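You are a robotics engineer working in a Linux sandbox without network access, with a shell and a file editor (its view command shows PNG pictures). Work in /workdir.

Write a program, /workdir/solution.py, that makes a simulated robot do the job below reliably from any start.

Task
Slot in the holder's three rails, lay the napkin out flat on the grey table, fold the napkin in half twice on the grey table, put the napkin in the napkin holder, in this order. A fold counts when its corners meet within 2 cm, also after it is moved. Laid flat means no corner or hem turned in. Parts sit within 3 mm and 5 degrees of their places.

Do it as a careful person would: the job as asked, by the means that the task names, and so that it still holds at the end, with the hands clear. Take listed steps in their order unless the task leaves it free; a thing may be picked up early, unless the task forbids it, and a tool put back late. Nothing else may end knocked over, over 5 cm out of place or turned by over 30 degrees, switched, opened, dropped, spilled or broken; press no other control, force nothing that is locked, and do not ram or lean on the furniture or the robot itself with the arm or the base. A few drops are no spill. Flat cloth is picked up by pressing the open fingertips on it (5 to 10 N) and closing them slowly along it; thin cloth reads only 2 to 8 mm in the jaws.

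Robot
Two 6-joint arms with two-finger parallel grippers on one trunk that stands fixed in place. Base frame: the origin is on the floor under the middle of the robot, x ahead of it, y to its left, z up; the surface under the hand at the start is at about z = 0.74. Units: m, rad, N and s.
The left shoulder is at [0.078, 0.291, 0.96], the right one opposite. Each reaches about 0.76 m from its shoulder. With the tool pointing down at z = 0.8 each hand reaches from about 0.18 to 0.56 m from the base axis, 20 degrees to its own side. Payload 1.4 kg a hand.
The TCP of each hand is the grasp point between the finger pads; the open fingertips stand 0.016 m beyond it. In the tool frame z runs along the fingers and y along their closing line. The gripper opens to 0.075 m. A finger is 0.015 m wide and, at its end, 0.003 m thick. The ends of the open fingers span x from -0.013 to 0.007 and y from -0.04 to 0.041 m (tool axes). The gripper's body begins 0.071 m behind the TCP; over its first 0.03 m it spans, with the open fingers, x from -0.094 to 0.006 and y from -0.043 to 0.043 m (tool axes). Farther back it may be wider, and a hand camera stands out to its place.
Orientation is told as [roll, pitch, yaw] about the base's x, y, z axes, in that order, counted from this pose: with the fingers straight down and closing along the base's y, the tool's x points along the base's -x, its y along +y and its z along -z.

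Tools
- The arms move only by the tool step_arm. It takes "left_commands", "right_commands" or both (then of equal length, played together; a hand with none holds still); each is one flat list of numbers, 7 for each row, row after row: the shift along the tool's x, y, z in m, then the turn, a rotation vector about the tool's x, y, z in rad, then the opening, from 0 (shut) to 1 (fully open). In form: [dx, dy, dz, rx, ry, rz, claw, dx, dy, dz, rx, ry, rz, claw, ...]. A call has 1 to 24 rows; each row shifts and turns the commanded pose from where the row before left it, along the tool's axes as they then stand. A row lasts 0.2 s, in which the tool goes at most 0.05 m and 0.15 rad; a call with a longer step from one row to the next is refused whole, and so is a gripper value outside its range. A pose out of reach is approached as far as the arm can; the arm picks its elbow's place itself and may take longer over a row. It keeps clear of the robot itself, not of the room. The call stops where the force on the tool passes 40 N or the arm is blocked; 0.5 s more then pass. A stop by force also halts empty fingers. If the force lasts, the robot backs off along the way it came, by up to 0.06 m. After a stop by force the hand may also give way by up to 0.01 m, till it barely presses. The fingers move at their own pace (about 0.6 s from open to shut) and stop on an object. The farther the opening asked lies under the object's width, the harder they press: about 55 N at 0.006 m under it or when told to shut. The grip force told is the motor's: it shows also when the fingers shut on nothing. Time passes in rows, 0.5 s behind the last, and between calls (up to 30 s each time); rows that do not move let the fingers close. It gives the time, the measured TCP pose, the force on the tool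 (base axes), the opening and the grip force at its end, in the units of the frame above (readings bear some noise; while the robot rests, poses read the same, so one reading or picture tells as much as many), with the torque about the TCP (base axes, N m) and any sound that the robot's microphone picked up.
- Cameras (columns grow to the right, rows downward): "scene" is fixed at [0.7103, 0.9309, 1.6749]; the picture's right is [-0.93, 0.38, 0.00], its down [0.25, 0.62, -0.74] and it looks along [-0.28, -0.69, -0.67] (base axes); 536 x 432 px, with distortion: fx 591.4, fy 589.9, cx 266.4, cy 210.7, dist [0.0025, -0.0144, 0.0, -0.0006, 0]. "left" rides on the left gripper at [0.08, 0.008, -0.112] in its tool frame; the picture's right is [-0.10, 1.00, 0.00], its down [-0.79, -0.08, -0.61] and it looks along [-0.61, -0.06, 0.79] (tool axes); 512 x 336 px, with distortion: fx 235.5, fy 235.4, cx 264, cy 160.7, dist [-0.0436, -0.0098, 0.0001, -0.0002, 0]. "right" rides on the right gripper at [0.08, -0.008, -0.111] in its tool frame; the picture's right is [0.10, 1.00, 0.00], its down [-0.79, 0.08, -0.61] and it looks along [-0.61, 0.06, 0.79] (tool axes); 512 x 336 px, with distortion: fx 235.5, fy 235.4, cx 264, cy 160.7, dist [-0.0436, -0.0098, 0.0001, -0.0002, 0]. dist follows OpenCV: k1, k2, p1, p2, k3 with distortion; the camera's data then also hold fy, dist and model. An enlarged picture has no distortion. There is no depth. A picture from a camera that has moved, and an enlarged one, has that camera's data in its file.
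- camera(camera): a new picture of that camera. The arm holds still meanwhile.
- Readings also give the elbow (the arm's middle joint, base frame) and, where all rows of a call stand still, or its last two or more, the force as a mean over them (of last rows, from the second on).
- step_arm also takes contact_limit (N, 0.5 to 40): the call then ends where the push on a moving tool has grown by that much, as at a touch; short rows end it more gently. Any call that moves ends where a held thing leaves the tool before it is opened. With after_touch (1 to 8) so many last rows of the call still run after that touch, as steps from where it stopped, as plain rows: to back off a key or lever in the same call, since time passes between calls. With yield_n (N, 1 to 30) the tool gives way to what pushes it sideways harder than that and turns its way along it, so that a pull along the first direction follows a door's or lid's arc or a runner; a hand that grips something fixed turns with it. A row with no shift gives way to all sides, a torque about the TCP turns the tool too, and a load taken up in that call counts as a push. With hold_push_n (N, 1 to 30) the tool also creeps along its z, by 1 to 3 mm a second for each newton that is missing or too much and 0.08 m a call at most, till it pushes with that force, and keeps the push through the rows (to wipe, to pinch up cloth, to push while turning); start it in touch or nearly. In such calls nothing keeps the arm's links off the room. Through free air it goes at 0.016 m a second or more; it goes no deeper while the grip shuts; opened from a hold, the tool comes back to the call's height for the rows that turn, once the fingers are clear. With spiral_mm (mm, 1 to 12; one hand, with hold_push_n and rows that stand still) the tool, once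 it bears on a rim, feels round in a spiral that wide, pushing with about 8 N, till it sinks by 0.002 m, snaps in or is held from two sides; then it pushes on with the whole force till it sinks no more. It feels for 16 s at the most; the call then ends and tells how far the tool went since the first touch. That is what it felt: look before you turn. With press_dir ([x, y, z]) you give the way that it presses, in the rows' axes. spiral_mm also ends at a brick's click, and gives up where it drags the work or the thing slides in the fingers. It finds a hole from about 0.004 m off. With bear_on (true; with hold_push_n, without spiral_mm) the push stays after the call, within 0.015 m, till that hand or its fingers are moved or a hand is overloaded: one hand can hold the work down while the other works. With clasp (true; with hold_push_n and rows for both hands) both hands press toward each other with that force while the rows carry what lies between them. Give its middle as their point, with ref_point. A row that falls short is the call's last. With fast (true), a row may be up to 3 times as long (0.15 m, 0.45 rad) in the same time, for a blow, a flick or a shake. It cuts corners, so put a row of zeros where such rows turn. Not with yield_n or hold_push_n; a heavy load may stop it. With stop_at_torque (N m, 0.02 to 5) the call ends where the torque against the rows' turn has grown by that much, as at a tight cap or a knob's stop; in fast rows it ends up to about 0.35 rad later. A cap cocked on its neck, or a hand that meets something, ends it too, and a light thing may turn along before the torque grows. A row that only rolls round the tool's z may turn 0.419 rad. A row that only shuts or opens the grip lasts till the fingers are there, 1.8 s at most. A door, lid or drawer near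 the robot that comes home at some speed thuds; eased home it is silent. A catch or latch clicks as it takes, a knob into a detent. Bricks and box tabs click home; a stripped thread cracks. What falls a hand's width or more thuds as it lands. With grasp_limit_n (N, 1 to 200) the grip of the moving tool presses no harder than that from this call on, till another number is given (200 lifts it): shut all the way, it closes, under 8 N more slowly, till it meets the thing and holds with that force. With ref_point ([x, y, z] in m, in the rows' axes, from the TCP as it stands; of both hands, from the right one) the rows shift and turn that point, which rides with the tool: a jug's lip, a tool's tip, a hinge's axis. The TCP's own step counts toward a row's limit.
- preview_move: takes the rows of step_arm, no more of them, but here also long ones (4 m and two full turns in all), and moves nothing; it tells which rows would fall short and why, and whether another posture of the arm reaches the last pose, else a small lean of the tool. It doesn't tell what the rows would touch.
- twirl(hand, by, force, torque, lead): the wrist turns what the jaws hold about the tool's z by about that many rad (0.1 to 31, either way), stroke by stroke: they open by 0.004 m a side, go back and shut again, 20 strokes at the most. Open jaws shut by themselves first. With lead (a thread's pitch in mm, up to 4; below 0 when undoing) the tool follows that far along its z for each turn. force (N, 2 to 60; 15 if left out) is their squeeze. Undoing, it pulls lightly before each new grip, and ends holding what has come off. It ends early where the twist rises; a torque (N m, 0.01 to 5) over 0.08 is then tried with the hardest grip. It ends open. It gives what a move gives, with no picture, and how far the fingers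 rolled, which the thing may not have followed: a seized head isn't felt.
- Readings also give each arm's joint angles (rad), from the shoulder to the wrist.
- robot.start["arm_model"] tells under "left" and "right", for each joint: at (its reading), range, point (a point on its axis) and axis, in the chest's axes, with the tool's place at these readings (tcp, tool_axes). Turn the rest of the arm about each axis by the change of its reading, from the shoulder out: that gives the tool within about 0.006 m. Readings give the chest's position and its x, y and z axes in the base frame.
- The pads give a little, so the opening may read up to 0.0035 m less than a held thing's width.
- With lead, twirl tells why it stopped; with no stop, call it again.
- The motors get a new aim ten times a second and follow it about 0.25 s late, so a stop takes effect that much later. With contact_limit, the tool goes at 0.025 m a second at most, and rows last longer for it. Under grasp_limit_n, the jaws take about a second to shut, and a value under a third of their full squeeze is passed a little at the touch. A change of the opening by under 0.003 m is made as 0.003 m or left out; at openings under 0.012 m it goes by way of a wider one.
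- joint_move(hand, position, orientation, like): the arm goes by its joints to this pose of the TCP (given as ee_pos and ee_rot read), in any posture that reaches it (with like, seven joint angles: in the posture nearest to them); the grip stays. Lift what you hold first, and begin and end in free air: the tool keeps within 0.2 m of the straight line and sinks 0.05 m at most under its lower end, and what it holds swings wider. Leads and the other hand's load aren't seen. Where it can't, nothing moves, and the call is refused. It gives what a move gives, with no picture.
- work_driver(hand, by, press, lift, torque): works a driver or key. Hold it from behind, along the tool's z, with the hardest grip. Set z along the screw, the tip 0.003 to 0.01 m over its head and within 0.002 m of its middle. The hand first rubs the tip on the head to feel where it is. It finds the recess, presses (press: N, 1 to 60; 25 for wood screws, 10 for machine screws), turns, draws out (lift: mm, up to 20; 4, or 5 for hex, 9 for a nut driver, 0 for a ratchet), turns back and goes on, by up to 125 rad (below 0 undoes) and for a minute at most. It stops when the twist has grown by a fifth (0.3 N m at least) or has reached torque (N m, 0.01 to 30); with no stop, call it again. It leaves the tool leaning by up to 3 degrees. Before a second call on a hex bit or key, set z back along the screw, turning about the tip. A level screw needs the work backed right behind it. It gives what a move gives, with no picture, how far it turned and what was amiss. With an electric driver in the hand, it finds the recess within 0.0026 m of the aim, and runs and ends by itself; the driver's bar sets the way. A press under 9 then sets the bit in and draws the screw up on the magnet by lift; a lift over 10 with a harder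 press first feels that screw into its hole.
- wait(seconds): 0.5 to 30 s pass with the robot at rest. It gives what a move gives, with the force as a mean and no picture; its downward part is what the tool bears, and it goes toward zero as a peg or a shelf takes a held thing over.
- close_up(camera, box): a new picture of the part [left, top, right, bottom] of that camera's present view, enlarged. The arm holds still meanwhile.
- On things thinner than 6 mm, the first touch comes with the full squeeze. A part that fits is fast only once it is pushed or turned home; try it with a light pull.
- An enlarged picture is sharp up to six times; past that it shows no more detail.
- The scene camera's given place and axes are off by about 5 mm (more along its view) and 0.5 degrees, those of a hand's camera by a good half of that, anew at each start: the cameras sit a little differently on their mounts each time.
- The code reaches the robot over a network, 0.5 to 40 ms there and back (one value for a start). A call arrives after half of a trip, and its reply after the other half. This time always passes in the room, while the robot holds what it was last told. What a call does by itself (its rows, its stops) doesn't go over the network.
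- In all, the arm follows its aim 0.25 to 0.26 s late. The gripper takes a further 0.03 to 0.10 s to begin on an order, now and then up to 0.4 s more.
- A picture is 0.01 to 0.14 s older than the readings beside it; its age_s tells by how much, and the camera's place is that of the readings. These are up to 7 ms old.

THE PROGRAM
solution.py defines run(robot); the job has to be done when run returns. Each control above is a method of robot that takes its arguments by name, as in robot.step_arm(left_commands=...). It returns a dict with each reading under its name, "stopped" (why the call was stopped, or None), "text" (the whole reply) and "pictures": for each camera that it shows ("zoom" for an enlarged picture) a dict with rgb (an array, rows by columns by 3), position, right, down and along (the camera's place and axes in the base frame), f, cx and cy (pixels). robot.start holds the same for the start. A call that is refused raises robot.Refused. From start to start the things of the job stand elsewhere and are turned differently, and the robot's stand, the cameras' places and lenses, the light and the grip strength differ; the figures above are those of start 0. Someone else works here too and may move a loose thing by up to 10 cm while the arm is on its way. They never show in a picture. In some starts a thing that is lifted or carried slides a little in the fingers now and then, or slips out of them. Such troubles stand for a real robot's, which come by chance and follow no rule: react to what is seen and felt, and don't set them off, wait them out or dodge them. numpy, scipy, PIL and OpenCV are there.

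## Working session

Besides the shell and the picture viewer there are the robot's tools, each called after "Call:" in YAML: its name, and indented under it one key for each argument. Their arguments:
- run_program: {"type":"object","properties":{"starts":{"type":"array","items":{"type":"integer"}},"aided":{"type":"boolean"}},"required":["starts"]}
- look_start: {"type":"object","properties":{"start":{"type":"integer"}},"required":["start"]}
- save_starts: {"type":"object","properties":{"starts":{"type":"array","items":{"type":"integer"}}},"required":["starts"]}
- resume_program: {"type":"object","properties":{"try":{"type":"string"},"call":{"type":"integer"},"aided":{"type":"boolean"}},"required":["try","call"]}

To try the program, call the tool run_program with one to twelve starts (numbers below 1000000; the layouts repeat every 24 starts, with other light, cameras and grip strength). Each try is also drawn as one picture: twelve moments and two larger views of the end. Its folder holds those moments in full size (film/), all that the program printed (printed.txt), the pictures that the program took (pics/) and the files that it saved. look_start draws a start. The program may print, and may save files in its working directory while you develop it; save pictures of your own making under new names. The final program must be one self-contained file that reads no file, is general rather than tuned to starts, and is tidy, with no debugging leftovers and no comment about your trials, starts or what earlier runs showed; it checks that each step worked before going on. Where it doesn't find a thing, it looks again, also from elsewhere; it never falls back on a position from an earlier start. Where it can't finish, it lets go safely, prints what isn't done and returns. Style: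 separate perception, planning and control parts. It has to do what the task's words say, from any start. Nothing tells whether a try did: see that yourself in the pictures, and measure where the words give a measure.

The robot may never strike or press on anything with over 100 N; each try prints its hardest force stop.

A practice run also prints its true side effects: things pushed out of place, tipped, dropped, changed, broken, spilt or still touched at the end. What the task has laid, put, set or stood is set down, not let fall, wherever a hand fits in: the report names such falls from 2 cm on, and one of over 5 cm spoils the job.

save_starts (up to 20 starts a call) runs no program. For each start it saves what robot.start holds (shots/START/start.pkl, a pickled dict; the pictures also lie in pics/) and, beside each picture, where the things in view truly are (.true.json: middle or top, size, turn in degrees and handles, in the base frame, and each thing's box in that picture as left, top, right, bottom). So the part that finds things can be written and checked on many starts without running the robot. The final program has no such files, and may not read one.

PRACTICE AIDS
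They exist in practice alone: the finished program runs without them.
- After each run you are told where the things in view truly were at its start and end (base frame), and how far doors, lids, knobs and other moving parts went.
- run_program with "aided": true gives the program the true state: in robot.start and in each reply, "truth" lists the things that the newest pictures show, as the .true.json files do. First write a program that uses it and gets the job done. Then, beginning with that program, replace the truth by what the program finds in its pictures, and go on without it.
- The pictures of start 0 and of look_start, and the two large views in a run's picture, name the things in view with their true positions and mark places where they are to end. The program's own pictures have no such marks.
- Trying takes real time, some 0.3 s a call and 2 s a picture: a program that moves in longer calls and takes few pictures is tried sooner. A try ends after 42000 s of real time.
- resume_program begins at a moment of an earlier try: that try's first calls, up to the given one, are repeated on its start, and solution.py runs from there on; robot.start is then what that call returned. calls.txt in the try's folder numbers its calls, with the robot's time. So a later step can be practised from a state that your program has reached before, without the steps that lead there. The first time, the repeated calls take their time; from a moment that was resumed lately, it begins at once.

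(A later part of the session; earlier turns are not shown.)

```bash
cd /workdir && cat parts/p70* parts/p78* parts/p45* parts/p90*
```

```text
# =============================================================================
# The job: looking round
# =============================================================================

class Bench:
    """The robot at the table: gets about, looks, and keeps track of the holder."""

    TRAVEL_Z = TABLE_Z + 0.11

    def __init__(self, robot):
        self.rig = Rig(robot)
        self.arms = list(self.rig.arms.values())
        self.calibration = None
        self.slotted = []

    @property
    def holder(self):
        return self.calibration.holder

    @property
    def keep_out(self):
        """The part of the table's plan beyond the holder, where other pink things stand."""
        return TABLE_CHART.points(TABLE_Z)[..., 1] > self.holder.p[1] + BASE_HALF

    def travel(self, goals, opening=None, settle=0.0):
        """Takes the arms to these poses, rising clear of the table first. An arm that gets stuck draws off and tries again."""
        for _ in range(3):
            rise = {arm: Way(arm.goal.shifted((self.TRAVEL_Z - arm.tip[2]) * UP)) for arm in goals
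                    if arm.tip[2] < self.TRAVEL_Z - 0.03}
            joints = {arm: arm.chain.solve(rise[arm].pose, arm.goal_q)[0] if arm in rise else arm.goal_q for arm in self.arms}
            idle = [arm for arm in self.arms if arm.tip[2] > self.TRAVEL_Z - 0.03 and arm.opening > 0]
            swings = [{arm: Way(pose, opening if arm in goals else None, swing=True) for arm, pose in stage.items()}
                      for stage in plan_route(joints, goals, idle)]
            done = self.rig.move(*([rise] if rise else []), *swings, speed=0.04, free=False)
            if done or all(arm.pose.gap(pose)[0] < 0.03 and arm.pose.gap(pose)[1] < 0.2 for arm, pose in goals.items()):
                break
            log('  STUCK')  #DEV
            for arm in goals:
                room = at_height([0.36, 0.25 * arm.side], max(arm.tip[2], self.TRAVEL_Z))
                self.rig.go(arm, arm.goal.shifted(0.06 * unit(room - arm.tip)), free=False)
        for arm in goals:
            self.rig.renew(arm)
        if settle:
            self.rig.settle(list(goals), settle)

    def rest(self, arms, place=rest_pose):
        away = {arm: pose for arm, pose in zip(arms, map(place, arms)) if norm(pose.p - arm.pose.p) > 0.03}
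        if away:
            self.travel(away)

    def sight_holder(self, arm, view, anew=False):
        """Measures the holder in a hand's picture; anew, it may have been moved. Gives its pose in that picture, or None."""
        guess, score = spot_holder(view, self.holder)
        if score < 0.1:
            return None
        seen, agree, spread = fit_holder(view, guess, np.r_[[0.02] * 3, [0.08] * 3],
                                         rails=[guess @ place for place in self.slotted], pearls=PEARLS if anew else ())
        log(f'  holder {arm.name} score {score:.2f} agree {agree}', len(DEBUG.get('pearls', ())))  #DEV
        if agree < (50 if anew else 90):
            return None
        if anew:
            self.calibration.forget_holder(seen)
        self.calibration.add_holder(arm, view, seen, spread)
        return seen

    def look_at_holder(self, arm, yaw=0.0):
        """Finds the holder again. Gives a picture of the whole of it, and its pose in that picture."""
        for turn in yaw + np.array([0.0, 0.0, 0.3, -0.3, 0.6]):
            pose = view_pose(arm, self.holder.p - 0.04 * direction(turn), turn, 0.36, 0.55)
            if pose is not None:
                self.travel({arm: pose}, JAW_TRAVEL)
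                view, before = self.rig.look(arm.name), self.holder
                seen = self.sight_holder(arm, view, anew=True)
                if seen is not None and norm(self.holder.p - before.p) < 0.025:
                    return view, seen
        raise Halt("the holder was lost from sight")

    def find_holder(self):
        """Finds the holder, and learns from pictures of it where the hands truly are."""
        DEV['tag'] = 'cal'  #DEV
        self.rest(self.arms)
        holder, score = max((spot_holder(self.rig.look(camera)) for camera in ("scene",) + HANDS), key=lambda s: s[1])
        if score < 0.15:
            raise Halt("the holder was not found")
        self.calibration = Calibration(self.arms, holder)
        for arm in (self.rig.right, self.rig.left):
            views = []
            for turn, height in ((0.0, 0.36), (1.3, 0.34), (0.7, 0.25), (-0.7, 0.25), (-1.4, 0.34)):
                pose = view_pose(arm, self.holder.p, heading(outward(arm, self.holder.p)) + turn * arm.side, height)
                if pose is not None:
                    self.travel({arm: pose})
                    views.append(self.rig.look(arm.name))
                    self.sight_holder(arm, views[-1])
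            self.calibration.add_fingertips(arm, views)
            if arm is self.rig.right:
                self.rest([arm])
        log('CAL', (self.calibration.state * 1000).round(0))  #DEV
        self.place_scene_camera()

    def clear_view(self, points):
        """Takes the arms out of the scene camera's view of these points."""
        self.rest(self.arms, lambda arm: out_of_sight(arm, self.rig.scene.pose.p, points))

    def place_scene_camera(self):
        """Learns from the holder where the scene camera truly is."""
        self.clear_view(self.holder @ box_corners(np.zeros(3), (BASE_HALF, BASE_HALF, 0.0)))
        view = self.rig.look("scene")
        guess, score = spot_holder(view, self.holder)
        seen, agree, _ = fit_holder(view, guess, np.r_[[0.02] * 3, [0.009] * 3], reaches=(4, 3, 2))
        log(f'SCENE score {score:.2f} agree {agree}', (seen.error_to(self.holder) * 1000).round())  #DEV
        if agree > 80 and norm(seen.p - self.holder.p) < 0.05:
            self.rig.scene_error = self.holder @ seen.inverse()

    def sight_of(self, view, z):
        """What a picture shows of cloth at this height, clear of the holder's posts and rails."""
        rail = np.vstack([box_corners(np.zeros(3), RAIL_HALF * [part, 1, 1]) for part in (0.2, 0.6, 1.0)])
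        view.mark_hulls(self.holder, POSTS + [place @ rail for place in self.slotted], 0.0)
        return Sight(view, z)

    def sheet_in(self, view, place, half):
        """The napkin as a sheet of about these half sizes that is turned most like this place, or None."""
        layers = np.prod(SPREAD / half)
        sheet = measure_sheet(self.sight_of(view, place.p[2] + 0.002 * layers), half, place.yaw, self.keep_out)
        napkin_truth(f'check{layers:.0f}'); fold_truth(f'GAPS{layers:.0f}')  #DEV
        if sheet: f = sheet.faults; log('SHEET', (sheet.frame.p[:2] * 1000).round(), round(sheet.frame.yaw, 2), (sheet.half * 2000).round(), 'rim', np.sort(f[np.isfinite(f)] * 1000)[::-1][:5].round(), 'unseen', np.isnan(f).sum(), 'place', (place.p[:2] * 1000).round(), round(place.yaw, 2))  #DEV
        return sheet

    def look_over(self, arm, sheet, yaw, z):
        """The sheet, which stands so high, as this arm's camera sees it from above. None if it is not there."""
        pose = view_pose(arm, sheet.frame.p - (sheet.half[1] - 0.08) * direction(yaw), yaw, 0.3, 0.25)
        if pose is None:
            return sheet
        self.travel({arm: pose}, JAW_TRAVEL)
        DEV['tag'] = 'over'  #DEV
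        seen = sheet.measured(self.sight_of(self.rig.look(arm.name), z))
        if seen: log('  over', arm.name, ((sheet.frame.inverse() @ seen.frame).p * 1000).round(1), round(seen.frame.yaw - sheet.frame.yaw, 3), (seen.half * 2000).round(), (seen.faults[:4] * 1000).round())  #DEV
        return seen if seen is not None and norm(seen.frame.p - sheet.frame.p) < 0.04 else None

    def see_sheet(self, place, half):
        """The napkin about this place on the table as a sheet, or None. A hand looks at a corner that the scene camera can't see."""
        self.clear_view(Sheet(place, half + 0.02).rim)
        DEV['tag'] = 'z-check'  #DEV
        sheet = self.sheet_in(self.rig.zoom(place.p, half[0] + 0.085), place, half)
        if sheet is not None and sheet.has_size(half) and len(sheet.ragged(half)) == 0:
            hidden = sheet.rim[np.isnan(sheet.faults) & Sheet.CORNERS] - sheet.frame.p
            for arm in [arm for arm in self.arms if (arm.side * hidden[:, 1] > 0).any()]:
                seen = self.look_over(arm, sheet, -0.7 * arm.side, TABLE_Z + 0.003)
                sheet.faults = np.where(np.isnan(sheet.faults), (seen or sheet).faults, sheet.faults)
        return sheet

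    def check_sheet(self, place, half):
        """The napkin as a sheet of these half sizes, if it lies neatly about this place on the table; else None."""
        sheet = self.see_sheet(place, half)
        if sheet and 'judge' in DEV: return Sheet(sheet.frame, half)  #DEV
        return Sheet(sheet.frame, half) if sheet is not None and sheet.is_neat(half) else None

    def check_quarter(self, place, yaw):
        """The quarter about this place, if it lies neatly and its corners meet; else None.

        The left hand looks toward yaw at the open corner, from above and from low down, where the layers' edges cast shadows."""
        arm, sheet = self.rig.left, Sheet(place, QUARTERED)
        for target, height, slant in ((0.6, 0.3, 0.3), (0.87, 0.17, 1.2)):
            pose = view_pose(arm, sheet.at(target, -target), yaw, height, slant)
            if pose is None:
                return None
            self.travel({arm: pose}, JAW_TRAVEL)
            DEV['tag'] = tag = 'w-' + ('holder' if place.p[2] > TABLE_Z + .004 else 'table') + ('-top' if slant < 1 else '-low')  #DEV
            view = self.rig.look(arm.name)
            if sheet.faults is None:
                sheet = self.sheet_in(view, place, QUARTERED)
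                if sheet is None or not sheet.has_size(QUARTERED) or len(sheet.ragged(QUARTERED)):
                    return None
                DEV['tag'] = 'c' + tag[1:]; f = flat_pose(at_height(sheet.at(1, 1), place.p[2]), sheet.frame.yaw + np.pi / 4); log('  crease ends', round(1000 * min(1, corner_gap(self.rig.zoom(f @ [-0.014, 0, 0], 0.05, arm.name, view), f))))  #DEV
            corner = flat_pose(at_height(sheet.at(1, -1), place.p[2]), sheet.frame.yaw - np.pi / 4)
            DEV['tag'] = 's' + tag[1:]  #DEV
            gap = corner_gap(self.rig.zoom(corner @ [-0.014, 0.0, 0.0], 0.05, arm.name, view), corner)
            c = corners_true(); log('GAP', tag[2:], round(1000 * min(gap, 1)), 'true', c is not None and round(1000 * np.linalg.norm(c[:, None] - c, axis=-1).max()))  #DEV
            if gap > CORNERS_MEET:
                return None
        return Sheet(sheet.frame, QUARTERED)

    def find_napkin(self, near):
        """Surveys the table round this place, then the holder, and then the table's far end."""
        for place in (near, self.holder.p - [0.05, 0.08, 0.0], near - [0.0, 0.25, 0.0]):
            napkin = self.survey(place)
            if napkin is not None and napkin.found:
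                return napkin
        raise Halt("the napkin was not found")

    def survey(self, near):
        """Looks at the napkin from both sides, and again where part of it was not seen."""
        rig, sights, napkin = self.rig, [], None
        goals = {arm: view_pose(arm, near + [0.0, 0.1 * arm.side, 0.0], -arm.side * np.pi / 2, 0.36, 0.5)
                 for arm in self.arms}
        for _ in range(5):
            goals = {arm: pose for arm, pose in goals.items() if pose is not None}
            if not goals:
                break
            self.travel(goals, JAW_TRAVEL)
            sights += [Sight(rig.look(arm.name)) for arm in goals]
            napkin = Napkin(sights, self.keep_out)
            if not napkin.found or len(napkin.unseen) < 40:
                break
            gap = napkin.unseen[np.linalg.norm(napkin.unseen - napkin.unseen.mean(axis=0), axis=1).argmin()]
            arm = rig.left if gap[1] > 0.05 else rig.right
            self.rest([rig.other(arm)])
            goals = {arm: view_pose(arm, gap, heading(outward(arm, gap)), 0.35)}
        return napkin


class Folder:
    """Folds the napkin in half twice, and puts it in the holder. Each step gives the sheet that it leaves, or None."""

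    RIDGE_OPENING, INSET = 0.045, 0.018
    ALLOWANCE = {"left": 0.0, "right": 0.004}

    def __init__(self, bench):
        self.bench, self.rig, self.hands = bench, bench.rig, ClothHands(bench)
        self.crease, self.holds, self.open_corners = None, {}, []
        self.tilts = {self.rig.left: 0.002, self.rig.right: -0.02}

    def find_corner(self, arm, sheet, corner, hover, z=TABLE_Z + 0.001):
        """The frame of one of the sheet's corners, as the camera sees it from close by. None if it is not there."""
        self.bench.travel({arm: hover}, JAW_TRAVEL)
        DEV['tag'] = 'corner'  #DEV
        points = sheet.outline_in(Sight(self.rig.look(arm.name), z))
        points = points[np.linalg.norm(points - sheet.at(*corner), axis=1) < 0.1]
        seen = sheet.fitted(points, 1e-4) if len(points) > 70 else None
        if seen: log('  corner', arm.name, corner, len(points), ((seen.at(*corner) - sheet.at(*corner)) @ sheet.frame.R * 1000).round(1), round(seen.frame.yaw - sheet.frame.yaw, 3))  #DEV
        if seen is None or np.linalg.norm((points - seen.at(*corner))[:, :2], axis=1).min() > 0.015:
            return None
        return Pose(seen.at(*corner), seen.frame.R)

    def bring_to(self, sheet, place, slack, turn):
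        """Slides the sheet to a place, if it lies farther from it than slack or is turned by more than turn."""
        for _ in range(6):
            if sheet is None or norm(sheet.frame.p - place.p) < slack and abs(wrap(sheet.frame.yaw - place.yaw)) < turn:
                return sheet
            step = flat_pose(place.p, sheet.frame.yaw + np.clip(wrap(place.yaw - sheet.frame.yaw), -1.2, 1.2))
            spots = [sheet.frame.p] + sorted((sheet.at(u, v) for u in (-0.4, 0.4) for v in (-0.4, 0.4)), key=lambda spot: norm(spot - place.p))
            if not self.hands.slide(spots, step @ sheet.frame.inverse()):
                return None
            sheet, self.open_corners = self.bench.check_sheet(step, sheet.half), [Sheet(step, sheet.half).at(1, -1)]
        return None

    def find_middle(self, arm, sheet, pose):
        """Where the middle line ends on this arm's side: it looks at both corners, with the hand standing as in pose.

        The sheet's x runs across the middle line. Gives None if it sees neither corner."""
        side = np.sign((sheet.frame.inverse() @ pose.p)[1])
        seen = self.bench.look_over(arm, sheet, tool_yaw(pose), TABLE_Z + 0.002)
        if seen is None:
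            return None
        for run in (0.13, 0.1, 0.07, 0.04, 0.0):
            raised = carry_pose(pose @ FINGERTIP + (0.1 - 0.3 * run) * UP, tool_yaw(pose), np.clip(pose.R[:, 2] @ direction(tool_yaw(pose)), -0.3, 0.3))
            hovers = {end: arm.chain.solve(raised.shifted(end * run * sheet.frame.R[:, 0]))[0] for end in (-1, 1)}
            if all(arm.chain.off_stand(q) > 0.035 for q in hovers.values()):
< truncated lines 260-415 >
...layer_corners(self.rig.zoom(frame @ corner @ [-0.014, 0.0, 0.0], 0.05, arm.name, view), frame @ corner)
        return None if corners is None else corner @ corners

    def quarter(self, sheet):
        """Brings the near end of the halved napkin onto the far one. The quarter's x points from its last crease to its hems.

        The right hand keeps hold while the left one looks at the corners. That takes the hem again to shift it where the top
        corner is off, and to make the fold anew where the lower ones lie apart."""
        (left, right), frames = self.bench.arms, self.hand_over(sheet, self.crease)
        self.open_corners, turn, shift = [sheet.at(-1, 1), sheet.at(1, 1)], None, None
        for _ in range(4):
            if frames is None or not self.take_hem(frames):
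                return None
            turn = turn or HemTurn(frames[right], self.holds)
            if shift is None and not self.turn_hem(turn) or not self.follow(turn, [HemTurn.LANDED], 0.012):
                return None
            self.rig.settle(self.bench.arms, 0.003)
            hem_shot(self.rig, turn.corners, 'land')  #DEV
            self.release(turn, left)
            hem_shot(self.rig, turn.corners, 'left')  #DEV
            corners, frames, self.open_corners = self.see_corners(turn.corners[left]), turn.frames, [turn.corners[left].p]
            if corners is None:
                break
            gap, shift = widest_gap(corners), top_shift(corners)
            log('MEND', round(gap * 1000), (shift[:2] * 1000).round(), (corners[:, :2] * 1000).round().tolist())  #DEV
            if DEV.pop('nudge', 0) and gap < .016: turn.shift(shift); continue  #DEV
            if _ == 3 or gap < 0.014 or gap < CORNERS_MEET and norm(shift) < 0.007:
                break
            if norm(shift) < 0.007:
                turn.restart()
                shift = None
            else:
                turn.shift(shift)
        self.release(turn, right)
        self.bench.rest([right])
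        return self.bench.check_quarter(turn.place, -1.0)

    def scoop(self, crease):
        """Takes a crease, whose x points into the cloth, by its faces with the left hand. Tells whether that holds it.

        One finger rests on the table like a dustpan, and the right hand slides the napkin up it. That rolls the crease over,
        so the finger runs along under it before the jaws shut."""
        rig, (left, right), inward, press = self.rig, self.bench.arms, crease.R[:, 0], -6.0 * UP

        def pan(y, z, opening=0.04, x=-0.011):
            return crease @ scoop_pose([x, y, z], 0.0, np.pi, opening)

        end = pinch_pose(right, crease @ [0.04, 0.02, 0.0], crease.yaw + np.pi, 1.1, self.bench.holder, 0.4)[0]
        if end is None:
            return False
        begin = end.shifted(0.04 * inward)
        self.bench.travel({left: pan(0.04, 0.07, x=-0.025), right: hovering(begin)}, 0.04)
        rig.move({left: Way(pan(0.04, 0.012)), right: Way(begin.shifted(0.015 * UP), 0.06)}, speed=0.025, settle=0.003)
        self.hands.rock(self.hands.touch_down({right: begin}))
        rig.go(left, pan(0.04, -0.004), push=-4.0 * UP, speed=0.006, free=False)
        rig.go(right, right.goal.shifted(-0.05 * inward), push=press, speed=0.008, free=False)
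        rig.move({left: Way(pan(0.04, 0.01)), right: Way(right.pose, push=press)}, {left: Way(pan(-0.025, 0.01))}, speed=0.009, free=False)
        DEV['tag'] = 'under'; rig.look("left"); hem_shot(rig, {left: crease}, 'under')  #DEV
        rig.move({left: Way(pan(0.0, 0.01))}, {left: Way(pan(0.0, 0.012, 0.0), 0.0)}, {left: Way()}, speed=0.009, free=False)
        log('  scooped', left.width)  #DEV
        self.hands.withdraw([right] if self.hands.holding() else [left, right])
        return bool(self.hands.holding())

    def tow_in(self, arm):
        """Draws the held crease over the right rail, and lays it down before the left one."""
        inside = self.bench.holder @ flat_pose([0.0, 0.0, BASE_TOP], -np.pi / 2)

        def station(x, z, lean, opening=0.0):
            return {arm: Way(inside @ scoop_pose([x, -0.009, z], 0.0, np.pi, opening, lean), opening)}

        self.rig.move(station(0.2, 0.066, 0.85), speed=0.015); zoom(self.rig, 'z-tow', inside @ [.25, 0, 0])  #DEV
        self.rig.move(station(0.2, 0.066, 0.85), station(0.11, 0.066, 0.7), station(0.05, 0.06, 0.6), station(-0.04, 0.028, 0.6),
                      station(-0.052, 0.014, 0.55), speed=0.015, settle=0.003)
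        zoom(self.rig, 'z-laid', inside.p)  #DEV
        self.rig.move(station(-0.068, 0.014, 0.3, 0.03), station(-0.085, 0.028, 0.1, 0.04), station(-0.085, 0.08, 0.1, 0.04), speed=0.012, free=False)

    def check_inside(self, arm):
        """The quarter, if it lies neatly between the rails; else None."""
        self.bench.look_at_holder(arm)
        inside = self.bench.holder @ flat_pose([0.0, 0.0, BASE_TOP], -np.pi / 2)
        sheet = self.bench.check_quarter(inside, 0.3)
        zoom(self.rig, 'z-inside', inside.p, .15)  #DEV
        return sheet if sheet is not None and np.abs(inside.inverse() @ sheet.frame.p)[:2].max() < 0.035 else None

    def put_in_holder(self, sheet):
        """Turns the quarter's last crease to the holder, scoops it up and draws it in."""
        bench, arm = self.bench, self.rig.left
        for _ in range(4):
            bench.look_at_holder(arm)
            beside = flat_pose(bench.holder @ [-0.015, -0.35, 0.0], bench.holder.yaw - 1.5)
            sheet = self.bring_to(sheet, beside, 0.03, 0.15)
            if sheet is None:
                return None
            seen = bench.look_over(arm, sheet, -0.7, TABLE_Z + 0.008)
            if seen is not None and self.scoop(flat_pose(seen.at(-1, 0), seen.frame.yaw)):
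                self.tow_in(arm)
                return self.check_inside(arm)
            sheet = bench.check_sheet(sheet.frame, QUARTERED)
        return None


# =============================================================================
# Planning: the folds
# =============================================================================

HALF_SIDE = NAPKIN_SIDE / 2
AHEAD, LEFT = direction(0.0), direction(np.pi / 2)


def half_place(holder):
    """Where the halved napkin is to lie for both hands to reach its near end: x runs along it, y from its crease to its hems."""
    corner = [0.39, min(holder.p[1] - np.interp(holder.p[0], (0.45, 0.49), (0.205, 0.17)), 0.02), TABLE_Z]
    return flat_pose(corner, -0.55) @ Pose([HALF_SIDE, -HALF_SIDE / 2, 0.0])


class CreasePoses:
    """The poses of hands that hold the first crease, on its way from the pinched line to its place.

    The frames' x point at the hems. BITE is how far the cloth reaches up between the fingers."""

    BITE = 0.02

    def __init__(self, left, right, place):
        self.end = place @ flat_pose([0.0, -HALF_SIDE / 2, 0.0], np.pi / 2)
        self.line = flat_pose(at_height((left.tip + right.tip) / 2, TABLE_Z + 0.012), heading(left.tip - right.tip) - np.pi / 2)
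        self.holds = {arm: self.line.inverse() @ tip_pose(at_height(arm.tip, (arm.goal @ FINGERTIP)[2]), arm.pose.R) for arm in (left, right)}

    def station(self, arm, back, height, tilt=0.5):
        """The hand so far before the end and so high, its fingers pointing at the hems by as near to tilt as they can."""
        poses = [self.end @ Pose([self.BITE + back, 0.0, height], rot([0.0, -each, 0.0])) @ self.holds[arm]
                 for each in sorted(np.arange(-4, 12) * 0.1, key=lambda other: abs(other - tilt))]
        return next((pose for pose in poses if can_hold(arm, pose)), poses[0])

    def path(self, arm):
        """Up till both halves hang free, and then back and down so that they trail."""
        free = HALF_SIDE - 0.028
        top = self.station(arm, free + 0.12, free + 0.042)
        return ([arching(self.line @ self.holds[arm], top, part, up) for part, up in ((0.0, 0.35), (0.15, 0.7), (0.4, 1.0), (0.7, 1.0), (1.0, 1.0))],
                [self.station(arm, *where) for where in ((free - 0.03, free - 0.015), (0.012, 0.025), (-0.003, 0.012))])


def scoop_pose(lower_tip, way, roll, opening, lean=1.04):
    """A hand that points this way with one finger over the other, as flat as the table lets it.

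    At no roll the camera is on its left, and roll takes it down."""
    axes = tool_axes(way - np.pi / 2 + roll, lean * direction(way))
    return tip_pose(np.asarray(lower_tip) + (opening / 2 + 0.002) * np.sign(axes[2, 1]) * axes[:, 1], axes)


class HemPoses:
    """The hands' poses for the second fold, in the frame of the halved napkin's near open corner.

    The right hand takes the crease near its end and lifts it. The left one puts a finger under the raised hem,
    runs along it to the corner and takes both layers by their faces."""

    HOLD, GRIP = np.array([0.044, 0.026 - HALF_SIDE, 0.0]), np.array([0.03, -0.042, 0.012])

    @staticmethod
    def holding(tip, raised=0.0, opening=0.0):
        """The right hand at the crease; raised, from 0 to 1, tips the end of the crease up."""
        return scoop_pose(tip, np.pi / 2 + 0.15, -0.3 * raised, opening, 1.04 + 0.16 * raised)

    @staticmethod
    def tracing(tip, roll=0.0, opening=JAW_TRAVEL):
        """The left hand at the hem; roll keeps it clear of the other hand and of the stand."""
        return scoop_pose(tip, -0.5 - 0.15 * roll, roll, opening)


class HemTurn:
    """The way of the held hem in the second fold: up, away from the robot while the free half trails, and back over that half.

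    corners has, for each hand, the frame of the lower corner that its own is to meet, and holds where its fingertip lies from its own.
    A station is x, height, pitch and the part of the way gone to those frames. DOWN lists legs: a speed, stations, and how far
    from their places the corners are then looked for. slope is how much higher the left hand holds the hanging sheet."""

    RISE = ((0.03, 0.1, 0.4, 0.0), (0.0, 0.22, 0.7, 0.4), (-0.11, 0.32, 0.7))
    DOWN = ((0.015, ((0.02, 0.275, 0.7), (0.12, 0.21, 0.6), (0.17, 0.16, 0.5), (0.13, 0.12, 0.4)), 0.08),
            (0.012, ((0.08, 0.065, 0.1),), 0.045))
    LANDED = (0.03, 0.012, 0.0)
    DEPTH = 0.036

    def __init__(self, frame, holds):
        self.holds, self.slope = holds, 0.015
        sides = {arm: Pose(((frame.inverse() @ arm.goal @ FINGERTIP)[1] - hold[1]) * LEFT) for arm, hold in holds.items()}
        self.begins = {arm: frame @ side for arm, side in sides.items()}
        self.planned = {arm: flat_pose(frame.p + [0.02, -0.015, 0.0], -0.3) @ side for arm, side in sides.items()}
        self.corners = dict(self.planned)

    @property
    def frames(self):
        """The frame of the landed hem's open corner, as each arm has it."""
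        return {arm: corner @ Pose([self.LANDED[0] - self.DEPTH, HALF_SIDE * (arm.side < 0), 0.003]) for arm, corner in self.corners.items()}

    def restart(self):
        self.begins, self.corners = self.corners, dict(self.planned)

    def shift(self, by):
        """Moves the frames so that the open corner goes by so much in its own: the upper half swings about the end of the fold."""
        frame = next(corner for arm, corner in self.corners.items() if arm.side > 0)
        motion = Pose().turned(-by[1] / HALF_SIDE * UP, frame @ (HALF_SIDE * AHEAD)).shifted(by[0] * frame.R[:, 0])
        self.corners = {arm: motion @ corner for arm, corner in self.corners.items()}

    @property
    def place(self):
        one, other = self.corners.values()
        return one.toward(other, 0.5) @ flat_pose([HALF_SIDE / 2, 0.0, 0.0], np.pi)

    def aim(self, seen):
        """Moves the frames to where the corners were seen. One that was not seen goes with the other."""
        log('  lower', {a.name: None if s is None else (s[:2] * 1000).round() for a, s in seen.items()})  #DEV
        found = [shift for shift in seen.values() if shift is not None]
        mean = np.mean(found or [np.zeros(3)], axis=0)
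        for arm, shift in seen.items():
            self.corners[arm] @= Pose(mean if shift is None else mean + np.clip(shift - mean, -0.015 * AHEAD, 0.015 * AHEAD))

    def pose(self, arm, x, height, pitch, part=1.0, opening=0.0):
        """A hand that holds the hem from its side; pitch points the cloth down."""
        own, other = self.corners[arm], next(corner for each, corner in self.corners.items() if each is not arm)
        depth, y, _ = self.holds[arm]
        height += arm.side * np.interp(height, (0.1, 0.2), (0.0, self.slope / 2))
        tip = [x + (own.inverse() @ other.p)[0] * abs(y) / HALF_SIDE, y, height] + (depth - self.DEPTH) * rot(2 * pitch * LEFT) @ AHEAD
        hand = (HemPoses.tracing if arm.side > 0 else HemPoses.holding)(tip, 0.0, opening)
        return self.begins[arm].toward(own, part) @ hand.turned(pitch * LEFT, tip)

    def leaving(self, arm, aside, opening):
        return self.pose(arm, 0.03 - aside / 8, 0.011, 0.0, 1.0, opening).shifted(aside * arm.side * self.corners[arm].R[:, 1])


# =============================================================================
# The job: from start to end
# =============================================================================

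def stow_napkin(bench):
    """Lays the napkin flat, folds it twice and puts it in the holder. Starts over where a step goes wrong."""
    spreader, folder, misses = Spreader(bench), Folder(bench), 0
    for _ in range(8):
        sheet = folder.halve(spreader.lay_flat(folder.open_corners, anew=misses == 2))
        misses = 0 if sheet else misses % 2 + 1
        log('FOLD1', bool(sheet)); sheet and checkpoint(bench, f'half_{DEV["calls"]}')  #DEV
        sheet = sheet and folder.quarter(sheet)
        if not misses: log('FOLD2', bool(sheet)); checkpoint(bench, f'quarter_{DEV["calls"]}', frame=sheet and (sheet.frame.p, sheet.frame.R))  #DEV
        if sheet and folder.put_in_holder(sheet):
            return
        if sheet: log('PUT False')  #DEV
        folder.hands.put_down()
    raise Halt("the napkin does not lie folded in the holder")


def stand_clear(bench):
    """Lowers what a hand still holds to the table, lets go of it, and takes both hands out of the way."""
    ClothHands(bench).put_down()
    bench.rest(bench.arms)


def run(robot):
    robot = Counted(robot); DEV['limit'] = 3300; DEV['truth'] = robot.start.get('truth')  #DEV
    bench = Bench(robot)
    try:
        bench.find_holder()
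        fitter = RailFitter(bench)
        fitter.fit_all()
        checkpoint(bench, 'rails')  #DEV
        stow_napkin(bench)
        if fitter.inspect(needed=1):
            raise Halt("a rail no longer shows in its slot")
        log('DONE')  #DEV
    except KeyboardInterrupt: return log('watchdog')  #DEV
    except (Halt, robot.Refused) as trouble:
        log('HALT', trouble)  #DEV
        print(f"Not done: {trouble}.")
    else:
        print("Done: the rails are slotted in and the folded napkin lies in the holder.")
    stand_clear(bench)
```

```bash
cd /workdir && cat parts/p60* parts/p00* exp.py expc.py st.py
```

```text
# =============================================================================
# Control: the arms
# =============================================================================

class Halt(Exception):
    """A step that cannot be finished."""


class Arm:
    """One arm's readings and commands.

    goal is where the tool is meant to be. The pose that the robot is told, aim, leads it by
    what the joints' friction takes, and by what a wanted push on the work takes."""

    BEHIND = np.array([-10, -27, -13, -16, -15, -18]) * 1e-3
    AHEAD = np.array([10, 20, 15, 13, 15, 18]) * 1e-3
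    PLAY = np.array([3.2, 1.1, 0.0, 1.6, 2.5, 3.7]) * 1e-3
    STIFFNESS = np.array([80.0, 80.0, 80.0, 10.0, 10.0, 10.0])

    def __init__(self, name, start):
        self.name, self.side = name, 1 if name == "left" else -1
        chest = Pose(start["chest position"], np.array(start["chest axes"]).T)
        self.told = self.chain = Chain(start["arm_model"][name], chest)
        tool = Pose(start[name + "_ee_pos"], Rotation.from_euler("xyz", start[name + "_ee_rot"]).as_matrix() @ FINGERS_DOWN)
        self.told_mount = self.mount = tool.inverse() @ View(start["pictures"][name]).pose
        self.opening, self.lead = JAW_TRAVEL, np.zeros(6)
        self.read(start)
        self.restart()

    def read(self, reply):
        self.motors = np.array(reply[self.name + "_joint angles"])[Chain.MOVING]
        self.width = reply[self.name + "_gripper_width"]
        self.squeeze = reply[self.name + "_gripper_force"]

    def read_camera(self, camera):
        """Takes the joint angles from the pose that is told with a picture."""
        tool, slopes = self.told.jacobian(self.motors)
        error = tool.error_to(camera @ self.told_mount.inverse())
        self.motors = self.motors + np.linalg.lstsq(slopes, error, rcond=1e-3)[0]

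    def calibrate(self, offsets, mount):
        self.chain = self.told.offset_by(offsets)
        self.mount = self.told_mount.turned(mount[3:]).shifted(mount[:3])
        self.goal = self.chain.forward(self.goal_q)

    @property
    def q(self):
        return self.motors - self.PLAY * np.clip(self.lead / self.AHEAD, -1, 1)

    @property
    def pose(self):
        return self.chain.forward(self.q)

    def restart(self):
        """Takes the command to lie where the arm is."""
        self.aim_q, self.lead, self.push = self.motors, np.zeros(6), np.zeros(3)
        self.stay()

    def stay(self):
        """Makes the place that the arm has got to its goal."""
        self.goal_q, self.goal = self.q, self.pose

    def advance(self, q, push):
        """Moves the goal on to these joint angles, and gives the aim that brings the arm there."""
        self.lead = np.clip(self.lead + 5 * (q - self.goal_q), self.BEHIND, self.AHEAD)
        (self.goal, slopes), self.goal_q, self.push = self.chain.jacobian(q), q, push
        return q + self.lead + slopes[:3].T @ push / self.STIFFNESS

    def trim(self):
        """The aim that takes out what is left of the error in free air."""
        error = self.goal_q - self.q
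        lag = np.clip(self.aim_q - self.q, 1.6 * self.BEHIND, 1.6 * self.AHEAD)
        lead = np.where(error > 0, np.maximum(lag, 0.8 * self.AHEAD), np.minimum(lag, 0.8 * self.BEHIND))
        self.lead = np.where(np.abs(error) > 0.0015, lead, lag - error)
        return self.goal_q + self.lead

    @property
    def tip(self):
        return self.pose @ FINGERTIP

    @property
    def miss(self):
        return self.goal @ FINGERTIP - self.tip


class Way:
    """A waypoint: the tool's pose, the jaws' opening and the force to push with. None keeps the pose or opening."""

    def __init__(self, pose=None, opening=None, push=(0.0, 0.0, 0.0), swing=False):
        self.pose, self.opening, self.push, self.swing = pose, opening, np.array(push, float), swing


class Rig:
    """The robot's arms and cameras."""

    def __init__(self, robot):
        self.robot = robot
        self.arms = {name: Arm(name, robot.start) for name in HANDS}
        self.left, self.right = self.arms["left"], self.arms["right"]
        self.grey = {name: View(picture).grey for name, picture in robot.start["pictures"].items()}
        self.scene, self.scene_error = View(robot.start["pictures"]["scene"]), Pose()
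        self.reply = robot.start

    def other(self, arm):
        return self.left if arm is self.right else self.right

    def read(self, reply):
        self.reply = reply
        for arm in self.arms.values():
            arm.read(reply)

    def look(self, camera, box=None):
        if box is None:
            reply = self.robot.camera(camera=camera)
        else:
            reply = self.robot.close_up(camera=camera, box=[int(v) for v in box])
        picture = reply["pictures"][camera if box is None else "zoom"]
        view = View(picture, self.grey[camera])
        if camera in self.arms:
            arm = self.arms[camera]
            arm.read_camera(view.pose)
            view.pose = arm.pose @ arm.mount
            view.mark_fingers(arm.pose, arm.width)
        else:
            view.pose = self.scene_error @ view.pose
        for arm in self.arms.values():
            if arm.name != camera:
                view.mark_balls(arm.chain.body(arm.q))
        record(self, camera, picture, reply, view)  #DEV
        return view

    def zoom(self, point, reach, camera="scene", view=None):
        """An enlarged picture of the level square that reaches so far round the point. A hand's camera needs its present view."""
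        view = view or self.scene
        pixels = view.project(box_corners(point, (reach, reach, 0.0)))
        low = np.clip(pixels.min(axis=0), 0, view.size - 41)
        return self.look(camera, np.r_[low, np.clip(pixels.max(axis=0), low + 40, view.size - 1)])

    def move(self, *legs, speed=0.035, settle=0.0, free=True, **options):
        """Runs legs, each a dict from arm to Way, the arms in step. speed is in metres a row.

        With settle, it corrects the end till it is that near. A move in free air that falls short
        is tried once more. Tells whether it ran to its end."""
        tracks = {arm: [] for arm in self.arms.values() if any(arm in leg for leg in legs)}
        for number, leg in enumerate(legs):
            count = max(self.rows_for(arm, way, speed) for arm, way in leg.items())
            parts = np.arange(1, count + 1) / count
            if number == len(legs) - 1 and count > 1:
                parts = np.r_[parts[:-1], 1 - 0.3 / count, 1.0]
            for arm, track in tracks.items():
                track += self.track(arm, leg.get(arm, Way(push=arm.push)), parts)
        ends = {arm: Way(arm.goal, arm.opening) for arm in tracks}
        done = self.play(tracks, **options)
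        if free and not done and not self.reply["stopped"]:
            done = self.move(ends, speed=speed, free=False)
        if done and settle:
            self.settle(list(tracks), settle)
        return done

    def go(self, arm, pose=None, opening=None, push=(0.0, 0.0, 0.0), swing=False, **options):
        return self.move({arm: Way(pose, opening, push, swing)}, **options)

    def settle(self, arms, within, tries=3):
        for _ in range(tries):
            off = [arm for arm in arms if norm(arm.miss) > within or arm.goal.gap(arm.pose)[1] > 8 * within]
            if not off:
                return
            self.play({arm: [(arm.trim(), arm.opening)] for arm in off})

    @staticmethod
    def rows_for(arm, way, speed):
        q = arm.goal_q if way.pose is None else arm.chain.solve(way.pose, None if way.swing else arm.goal_q)[0]
        shift, turn = arm.goal.gap(arm.chain.forward(q))
        turn = max(turn, np.abs(q - arm.goal_q).max() * (1.0 if way.swing else 0.5))
        jaws = 0.0 if way.opening is None else abs(way.opening - arm.opening)
        return int(np.ceil(max(shift / speed, turn / min(0.13, 6 * speed), norm(way.push - arm.push) / 4,
                               jaws / speed if speed < 0.01 else 0.0, 0.5)))

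    @staticmethod
    def track(arm, way, parts):
        """The aims and openings of one leg: straight, or by the joints if it is a swing."""
        begin, begin_q, push, opening = arm.goal, arm.goal_q, arm.push, arm.opening
        end = begin if way.pose is None else way.pose
        end_q = arm.chain.solve(end)[0] if way.swing else None
        arm.opening = opening if way.opening is None else float(np.clip(way.opening, 0, JAW_TRAVEL))
        rows = []
        for part in parts:
            if way.swing:
                q = begin_q + part * (end_q - begin_q)
            else:
                q = arm.chain.solve(begin.toward(end, part), arm.goal_q)[0]
                if part == 1 and norm(arm.chain.forward(q) @ FINGERTIP - end @ FINGERTIP) > .004: log('UNREACHED', arm.name, end.p, arm.chain.forward(q).gap(end))  #DEV
            rows.append((arm.advance(q, push + part * (way.push - push)), opening + part * (arm.opening - opening)))
        return rows

    def play(self, tracks, **options):
        """Sends tracks of (aim, opening) as rows that keep to the robot's limits."""
        rows = {arm: [] for arm in tracks}
        last = {arm: arm.aim_q for arm in tracks}
        for aims in zip(*tracks.values()):
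            gaps = [arm.told.forward(last[arm]).gap(arm.told.forward(q)) for arm, (q, _) in zip(tracks, aims)]
            count = int(np.ceil(max(max(shift / 0.047, turn / 0.143, 0.5) for shift, turn in gaps)))
            for arm, (q, opening) in zip(tracks, aims):
                for before, after in zip(np.linspace(last[arm], q, count + 1), np.linspace(last[arm], q, count + 1)[1:]):
                    step = arm.told.forward(before).inverse() @ arm.told.forward(after)
                    rows[arm].append((after, [*step.p, *rotvec(step.R), opening / JAW_TRAVEL]))
                last[arm] = q
        for first in range(0, len(next(iter(rows.values()))), 24):
            chunks = {arm: rows[arm][first:first + 24] for arm in rows}
            self.read(self.robot.step_arm(**{arm.name + "_commands": [float(v) for _, row in chunk for v in row]
                                             for arm, chunk in chunks.items()}, **options))
            for arm, chunk in chunks.items():
                arm.aim_q = chunk[-1][0]
            trace(self, chunks)  #DEV
            if self.reply["stopped"]:
                for arm in chunks:
                    arm.restart()
                return False
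            short = [arm for arm in chunks if arm.name + " hand out of reach" in self.reply["text"]]
            if short:
                for arm in chunks:
                    arm.restart()
                    self.resync(arm)
                return False
        return True

    def resync(self, arm):
        """Sets the robot's command to where the arm is. Tells whether the robot took that."""
        try:
            reply = self.robot.joint_move(hand=arm.name, position=self.reply[arm.name + "_ee_pos"],
                                          orientation=self.reply[arm.name + "_ee_rot"], like=self.reply[arm.name + "_joint angles"])
        except self.robot.Refused:
            log('  RESYNC refused')  #DEV
            return False
        arm.restart()
        self.read(reply)
        log('  RESYNC', arm.name, ((arm.aim_q - arm.motors) * 1000).round(), self.reply['time_s'], self.reply['text'][:200] if self.reply['stopped'] else '')  #DEV
        return True

    def renew(self, arm):
        """Commands an arm in free air anew, if it rests farther from its goal than friction accounts for."""
        goal = arm.goal
        if (np.abs(arm.goal_q - arm.q) > 1.2 * arm.AHEAD).any() and self.resync(arm):
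            self.go(arm, goal, free=False)
"""Builds the napkin holder, spreads the napkin, folds it twice and puts it in the holder."""

import copy
import itertools

import cv2
import numpy as np
from scipy import ndimage, signal
from scipy.spatial.transform import Rotation

HANDS = ("left", "right")
TABLE_Z, TABLE_BEFORE = 0.74, 0.29
NEAREST_X = 0.21
STAND_FRONT, STAND_Z, STAND_HALF = 0.16, 0.82, 0.03

# The holder, measured from the middle of its underside.
BASE_HALF, BASE_TOP = 0.127, 0.008
MIRROR_HALF = 0.104
POST_AT, POST_HALF, POST_TOP = 0.115, 0.010, 0.038
CHEEK_TOP = 0.0275
PEARL_Z, PEARL_RADIUS = 0.0445, 0.007
PEARLS = np.array([[x, y, PEARL_Z] for x in (-POST_AT, POST_AT) for y in (-POST_AT, POST_AT)])

RAIL_LENGTH, RAIL_WIDTH, RAIL_HEIGHT = 0.208, 0.012, 0.024
RAIL_HALF = np.array([RAIL_LENGTH, RAIL_WIDTH, RAIL_HEIGHT]) / 2
LYING_HALF = RAIL_HALF[[0, 2, 1]]
DEBUG = {}  #DEV

JAW_TRAVEL = 0.075
FINGERTIP = np.array([-0.003, 0.0, 0.016])
FINGER_SHAPE = ((0.005, 0, 0.016), (0.005, 0.003, 0.016), (-0.010, 0, 0.016), (0.015, 0.016, -0.05),
                (0.017, 0.019, -0.069), (-0.05, 0, -0.069), (0.0, 0.019, -0.075))

NAPKIN_SIDE, CORNERS_MEET = 0.33, 0.018
SPREAD, HALVED, QUARTERED = (NAPKIN_SIDE / np.array(parts) for parts in ((2, 2), (2, 4), (4, 4)))
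@guarded
def run(robot):
    robot=Counted(robot); DEV['limit']=2000; DEV['truth']=robot.start.get('truth')
    b=Bench(robot); b.find_holder(); S=Spreader(b); F=Folder(b); misses=0
    for attempt in range(6):
        sheet=F.halve(S.lay_flat(F.open_corners,anew=misses==2))
        misses = 0 if sheet else misses % 2 + 1
        log('FOLD1', bool(sheet)); sheet and checkpoint(b, f'half_{DEV["calls"]}')
        DEV['nudge']=1
        sheet = sheet and F.quarter(sheet)
        if not misses: log('FOLD2', bool(sheet)); checkpoint(b, f'quarter_{DEV["calls"]}', frame=sheet and (sheet.frame.p, sheet.frame.R), corners=F.open_corners)
        F.hands.put_down()
def scoop_axes(psi,th,side): return tool_axes(psi+side*np.pi/2,th*direction(psi))
def low_pose(low,axes,opening):
    up=axes[:,1]*np.sign(axes[2,1]); return tip_pose(low+(opening/2+0.003)*up,axes)
def guarded(f):
    def run(robot):
        try: f(robot)
        except KeyboardInterrupt: log('watchdog')
        except Exception:
            import traceback; log('ERROR',traceback.format_exc())
    return run
import glob
def from_half(robot,run='104',which=0):
    f=sorted(glob.glob(f'/workdir/runs/{run}_start{start_number()}/ck_half_*.pkl'),key=lambda s:int(s.split('_')[-1][:-4]))[which]
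    b,extra=restore(Bench,robot,f); DEV['limit']=700; DEV['judge']=lambda *a:True
    F=Folder(b); place=half_place(b.holder); c=F.crease=object.__new__(CreasePoses); left=b.rig.left
    c.end=place@flat_pose([0.0,-HALF_SIDE/2,0.0],np.pi/2)
    hs=[(c.end@Pose([c.BITE-.003,0,.012],rot([0,-t,0]))).inverse()@left.goal for t in np.arange(-4,12)*.1]
    c.holds={left:min(hs,key=lambda h:abs(h.R[2,1]))}
    return b,F,Sheet(place,HALVED)
def from_quarter(robot,f):
    b,extra=restore(Bench,robot,'/workdir/runs/'+f); DEV['limit']=700; DEV['judge']=lambda *a:True
    return b,Folder(b),Sheet(Pose(*extra['frame']),QUARTERED)
def crease_shot(rig,crease,tag):
    DEV['tag']='w-'+tag; v=rig.look('left'); DEV['tag']='c-'+tag; rig.zoom(rig.left.tip*[1,1,0]+[0,0,TABLE_Z+.01],.05,'left',v); zoom(rig,'z-'+tag,crease@[.03,-.02,.01],.09)
    log('HEM',tag,rig.left.width,(crease.inverse() @ np.array([*corners_true(), rig.left.tip, rig.right.tip]) * 1000).round().astype(int).tolist())
import sys,glob,re
for d in sorted(glob.glob('runs/'+sys.argv[1])):
    out=[]; real=''
    for l in open(d+'/log.txt'):
        if l.startswith('    t='): real=l.split()[1][5:]
        elif l.startswith('NAPKIN check'): out.append(' >'+re.search(r'open (\S+)',l)[1][1:]+' |')
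        elif l.startswith('NAPKIN z-let'): out.append(' let'+re.search(r'open (\S+)',l)[1][1:])
        elif l.startswith('GRIPS'): out.append(' '+l.split()[-1].replace('away','A').replace('toward','T'))
        elif l.startswith(('TOW','SHORT','TAKE','FIX','SLIDE','COMB','FLAT')): out.append(' '+l.split()[0]+('@'+real)*l.startswith('FLAT'))
        elif l.startswith(('CATCH','APEX')): out.append(' '+l[0].lower()+''.join(l.split()[1:2]))
        elif l.startswith('MEND '): out.append(' m'+l.split()[1])
        elif l.startswith('GAP '): out.append(' '+l.split()[1][0]+l.split()[2]+'/'+l.split()[-1])
        elif l.startswith('FOLD {'): out.append(' pinch'+'L'*('left' in l)+'R'*('right' in l))
        elif l.startswith(('FOLD1','FOLD2','PUT','DONE','HALT','FOLD no','ERROR','watchdog')): out.append(' '+re.sub(r'\.? +',' ',l.strip())[:50])
        elif 'TEXT' in l and 'left the tool' not in l:
            w=' !'+('body' if 'body' in l else 'other' if 'other arm' in l else 'blocked' if 'blocked' in l else 'force' if 'force' in l else 'sound' if 'sound' in l or 'thud' in l else 'joint')
            if out[-1:]!=[w]: out.append(w)
    print(d.split('start')[-1]+':',''.join(out),f'[{real}]')
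```

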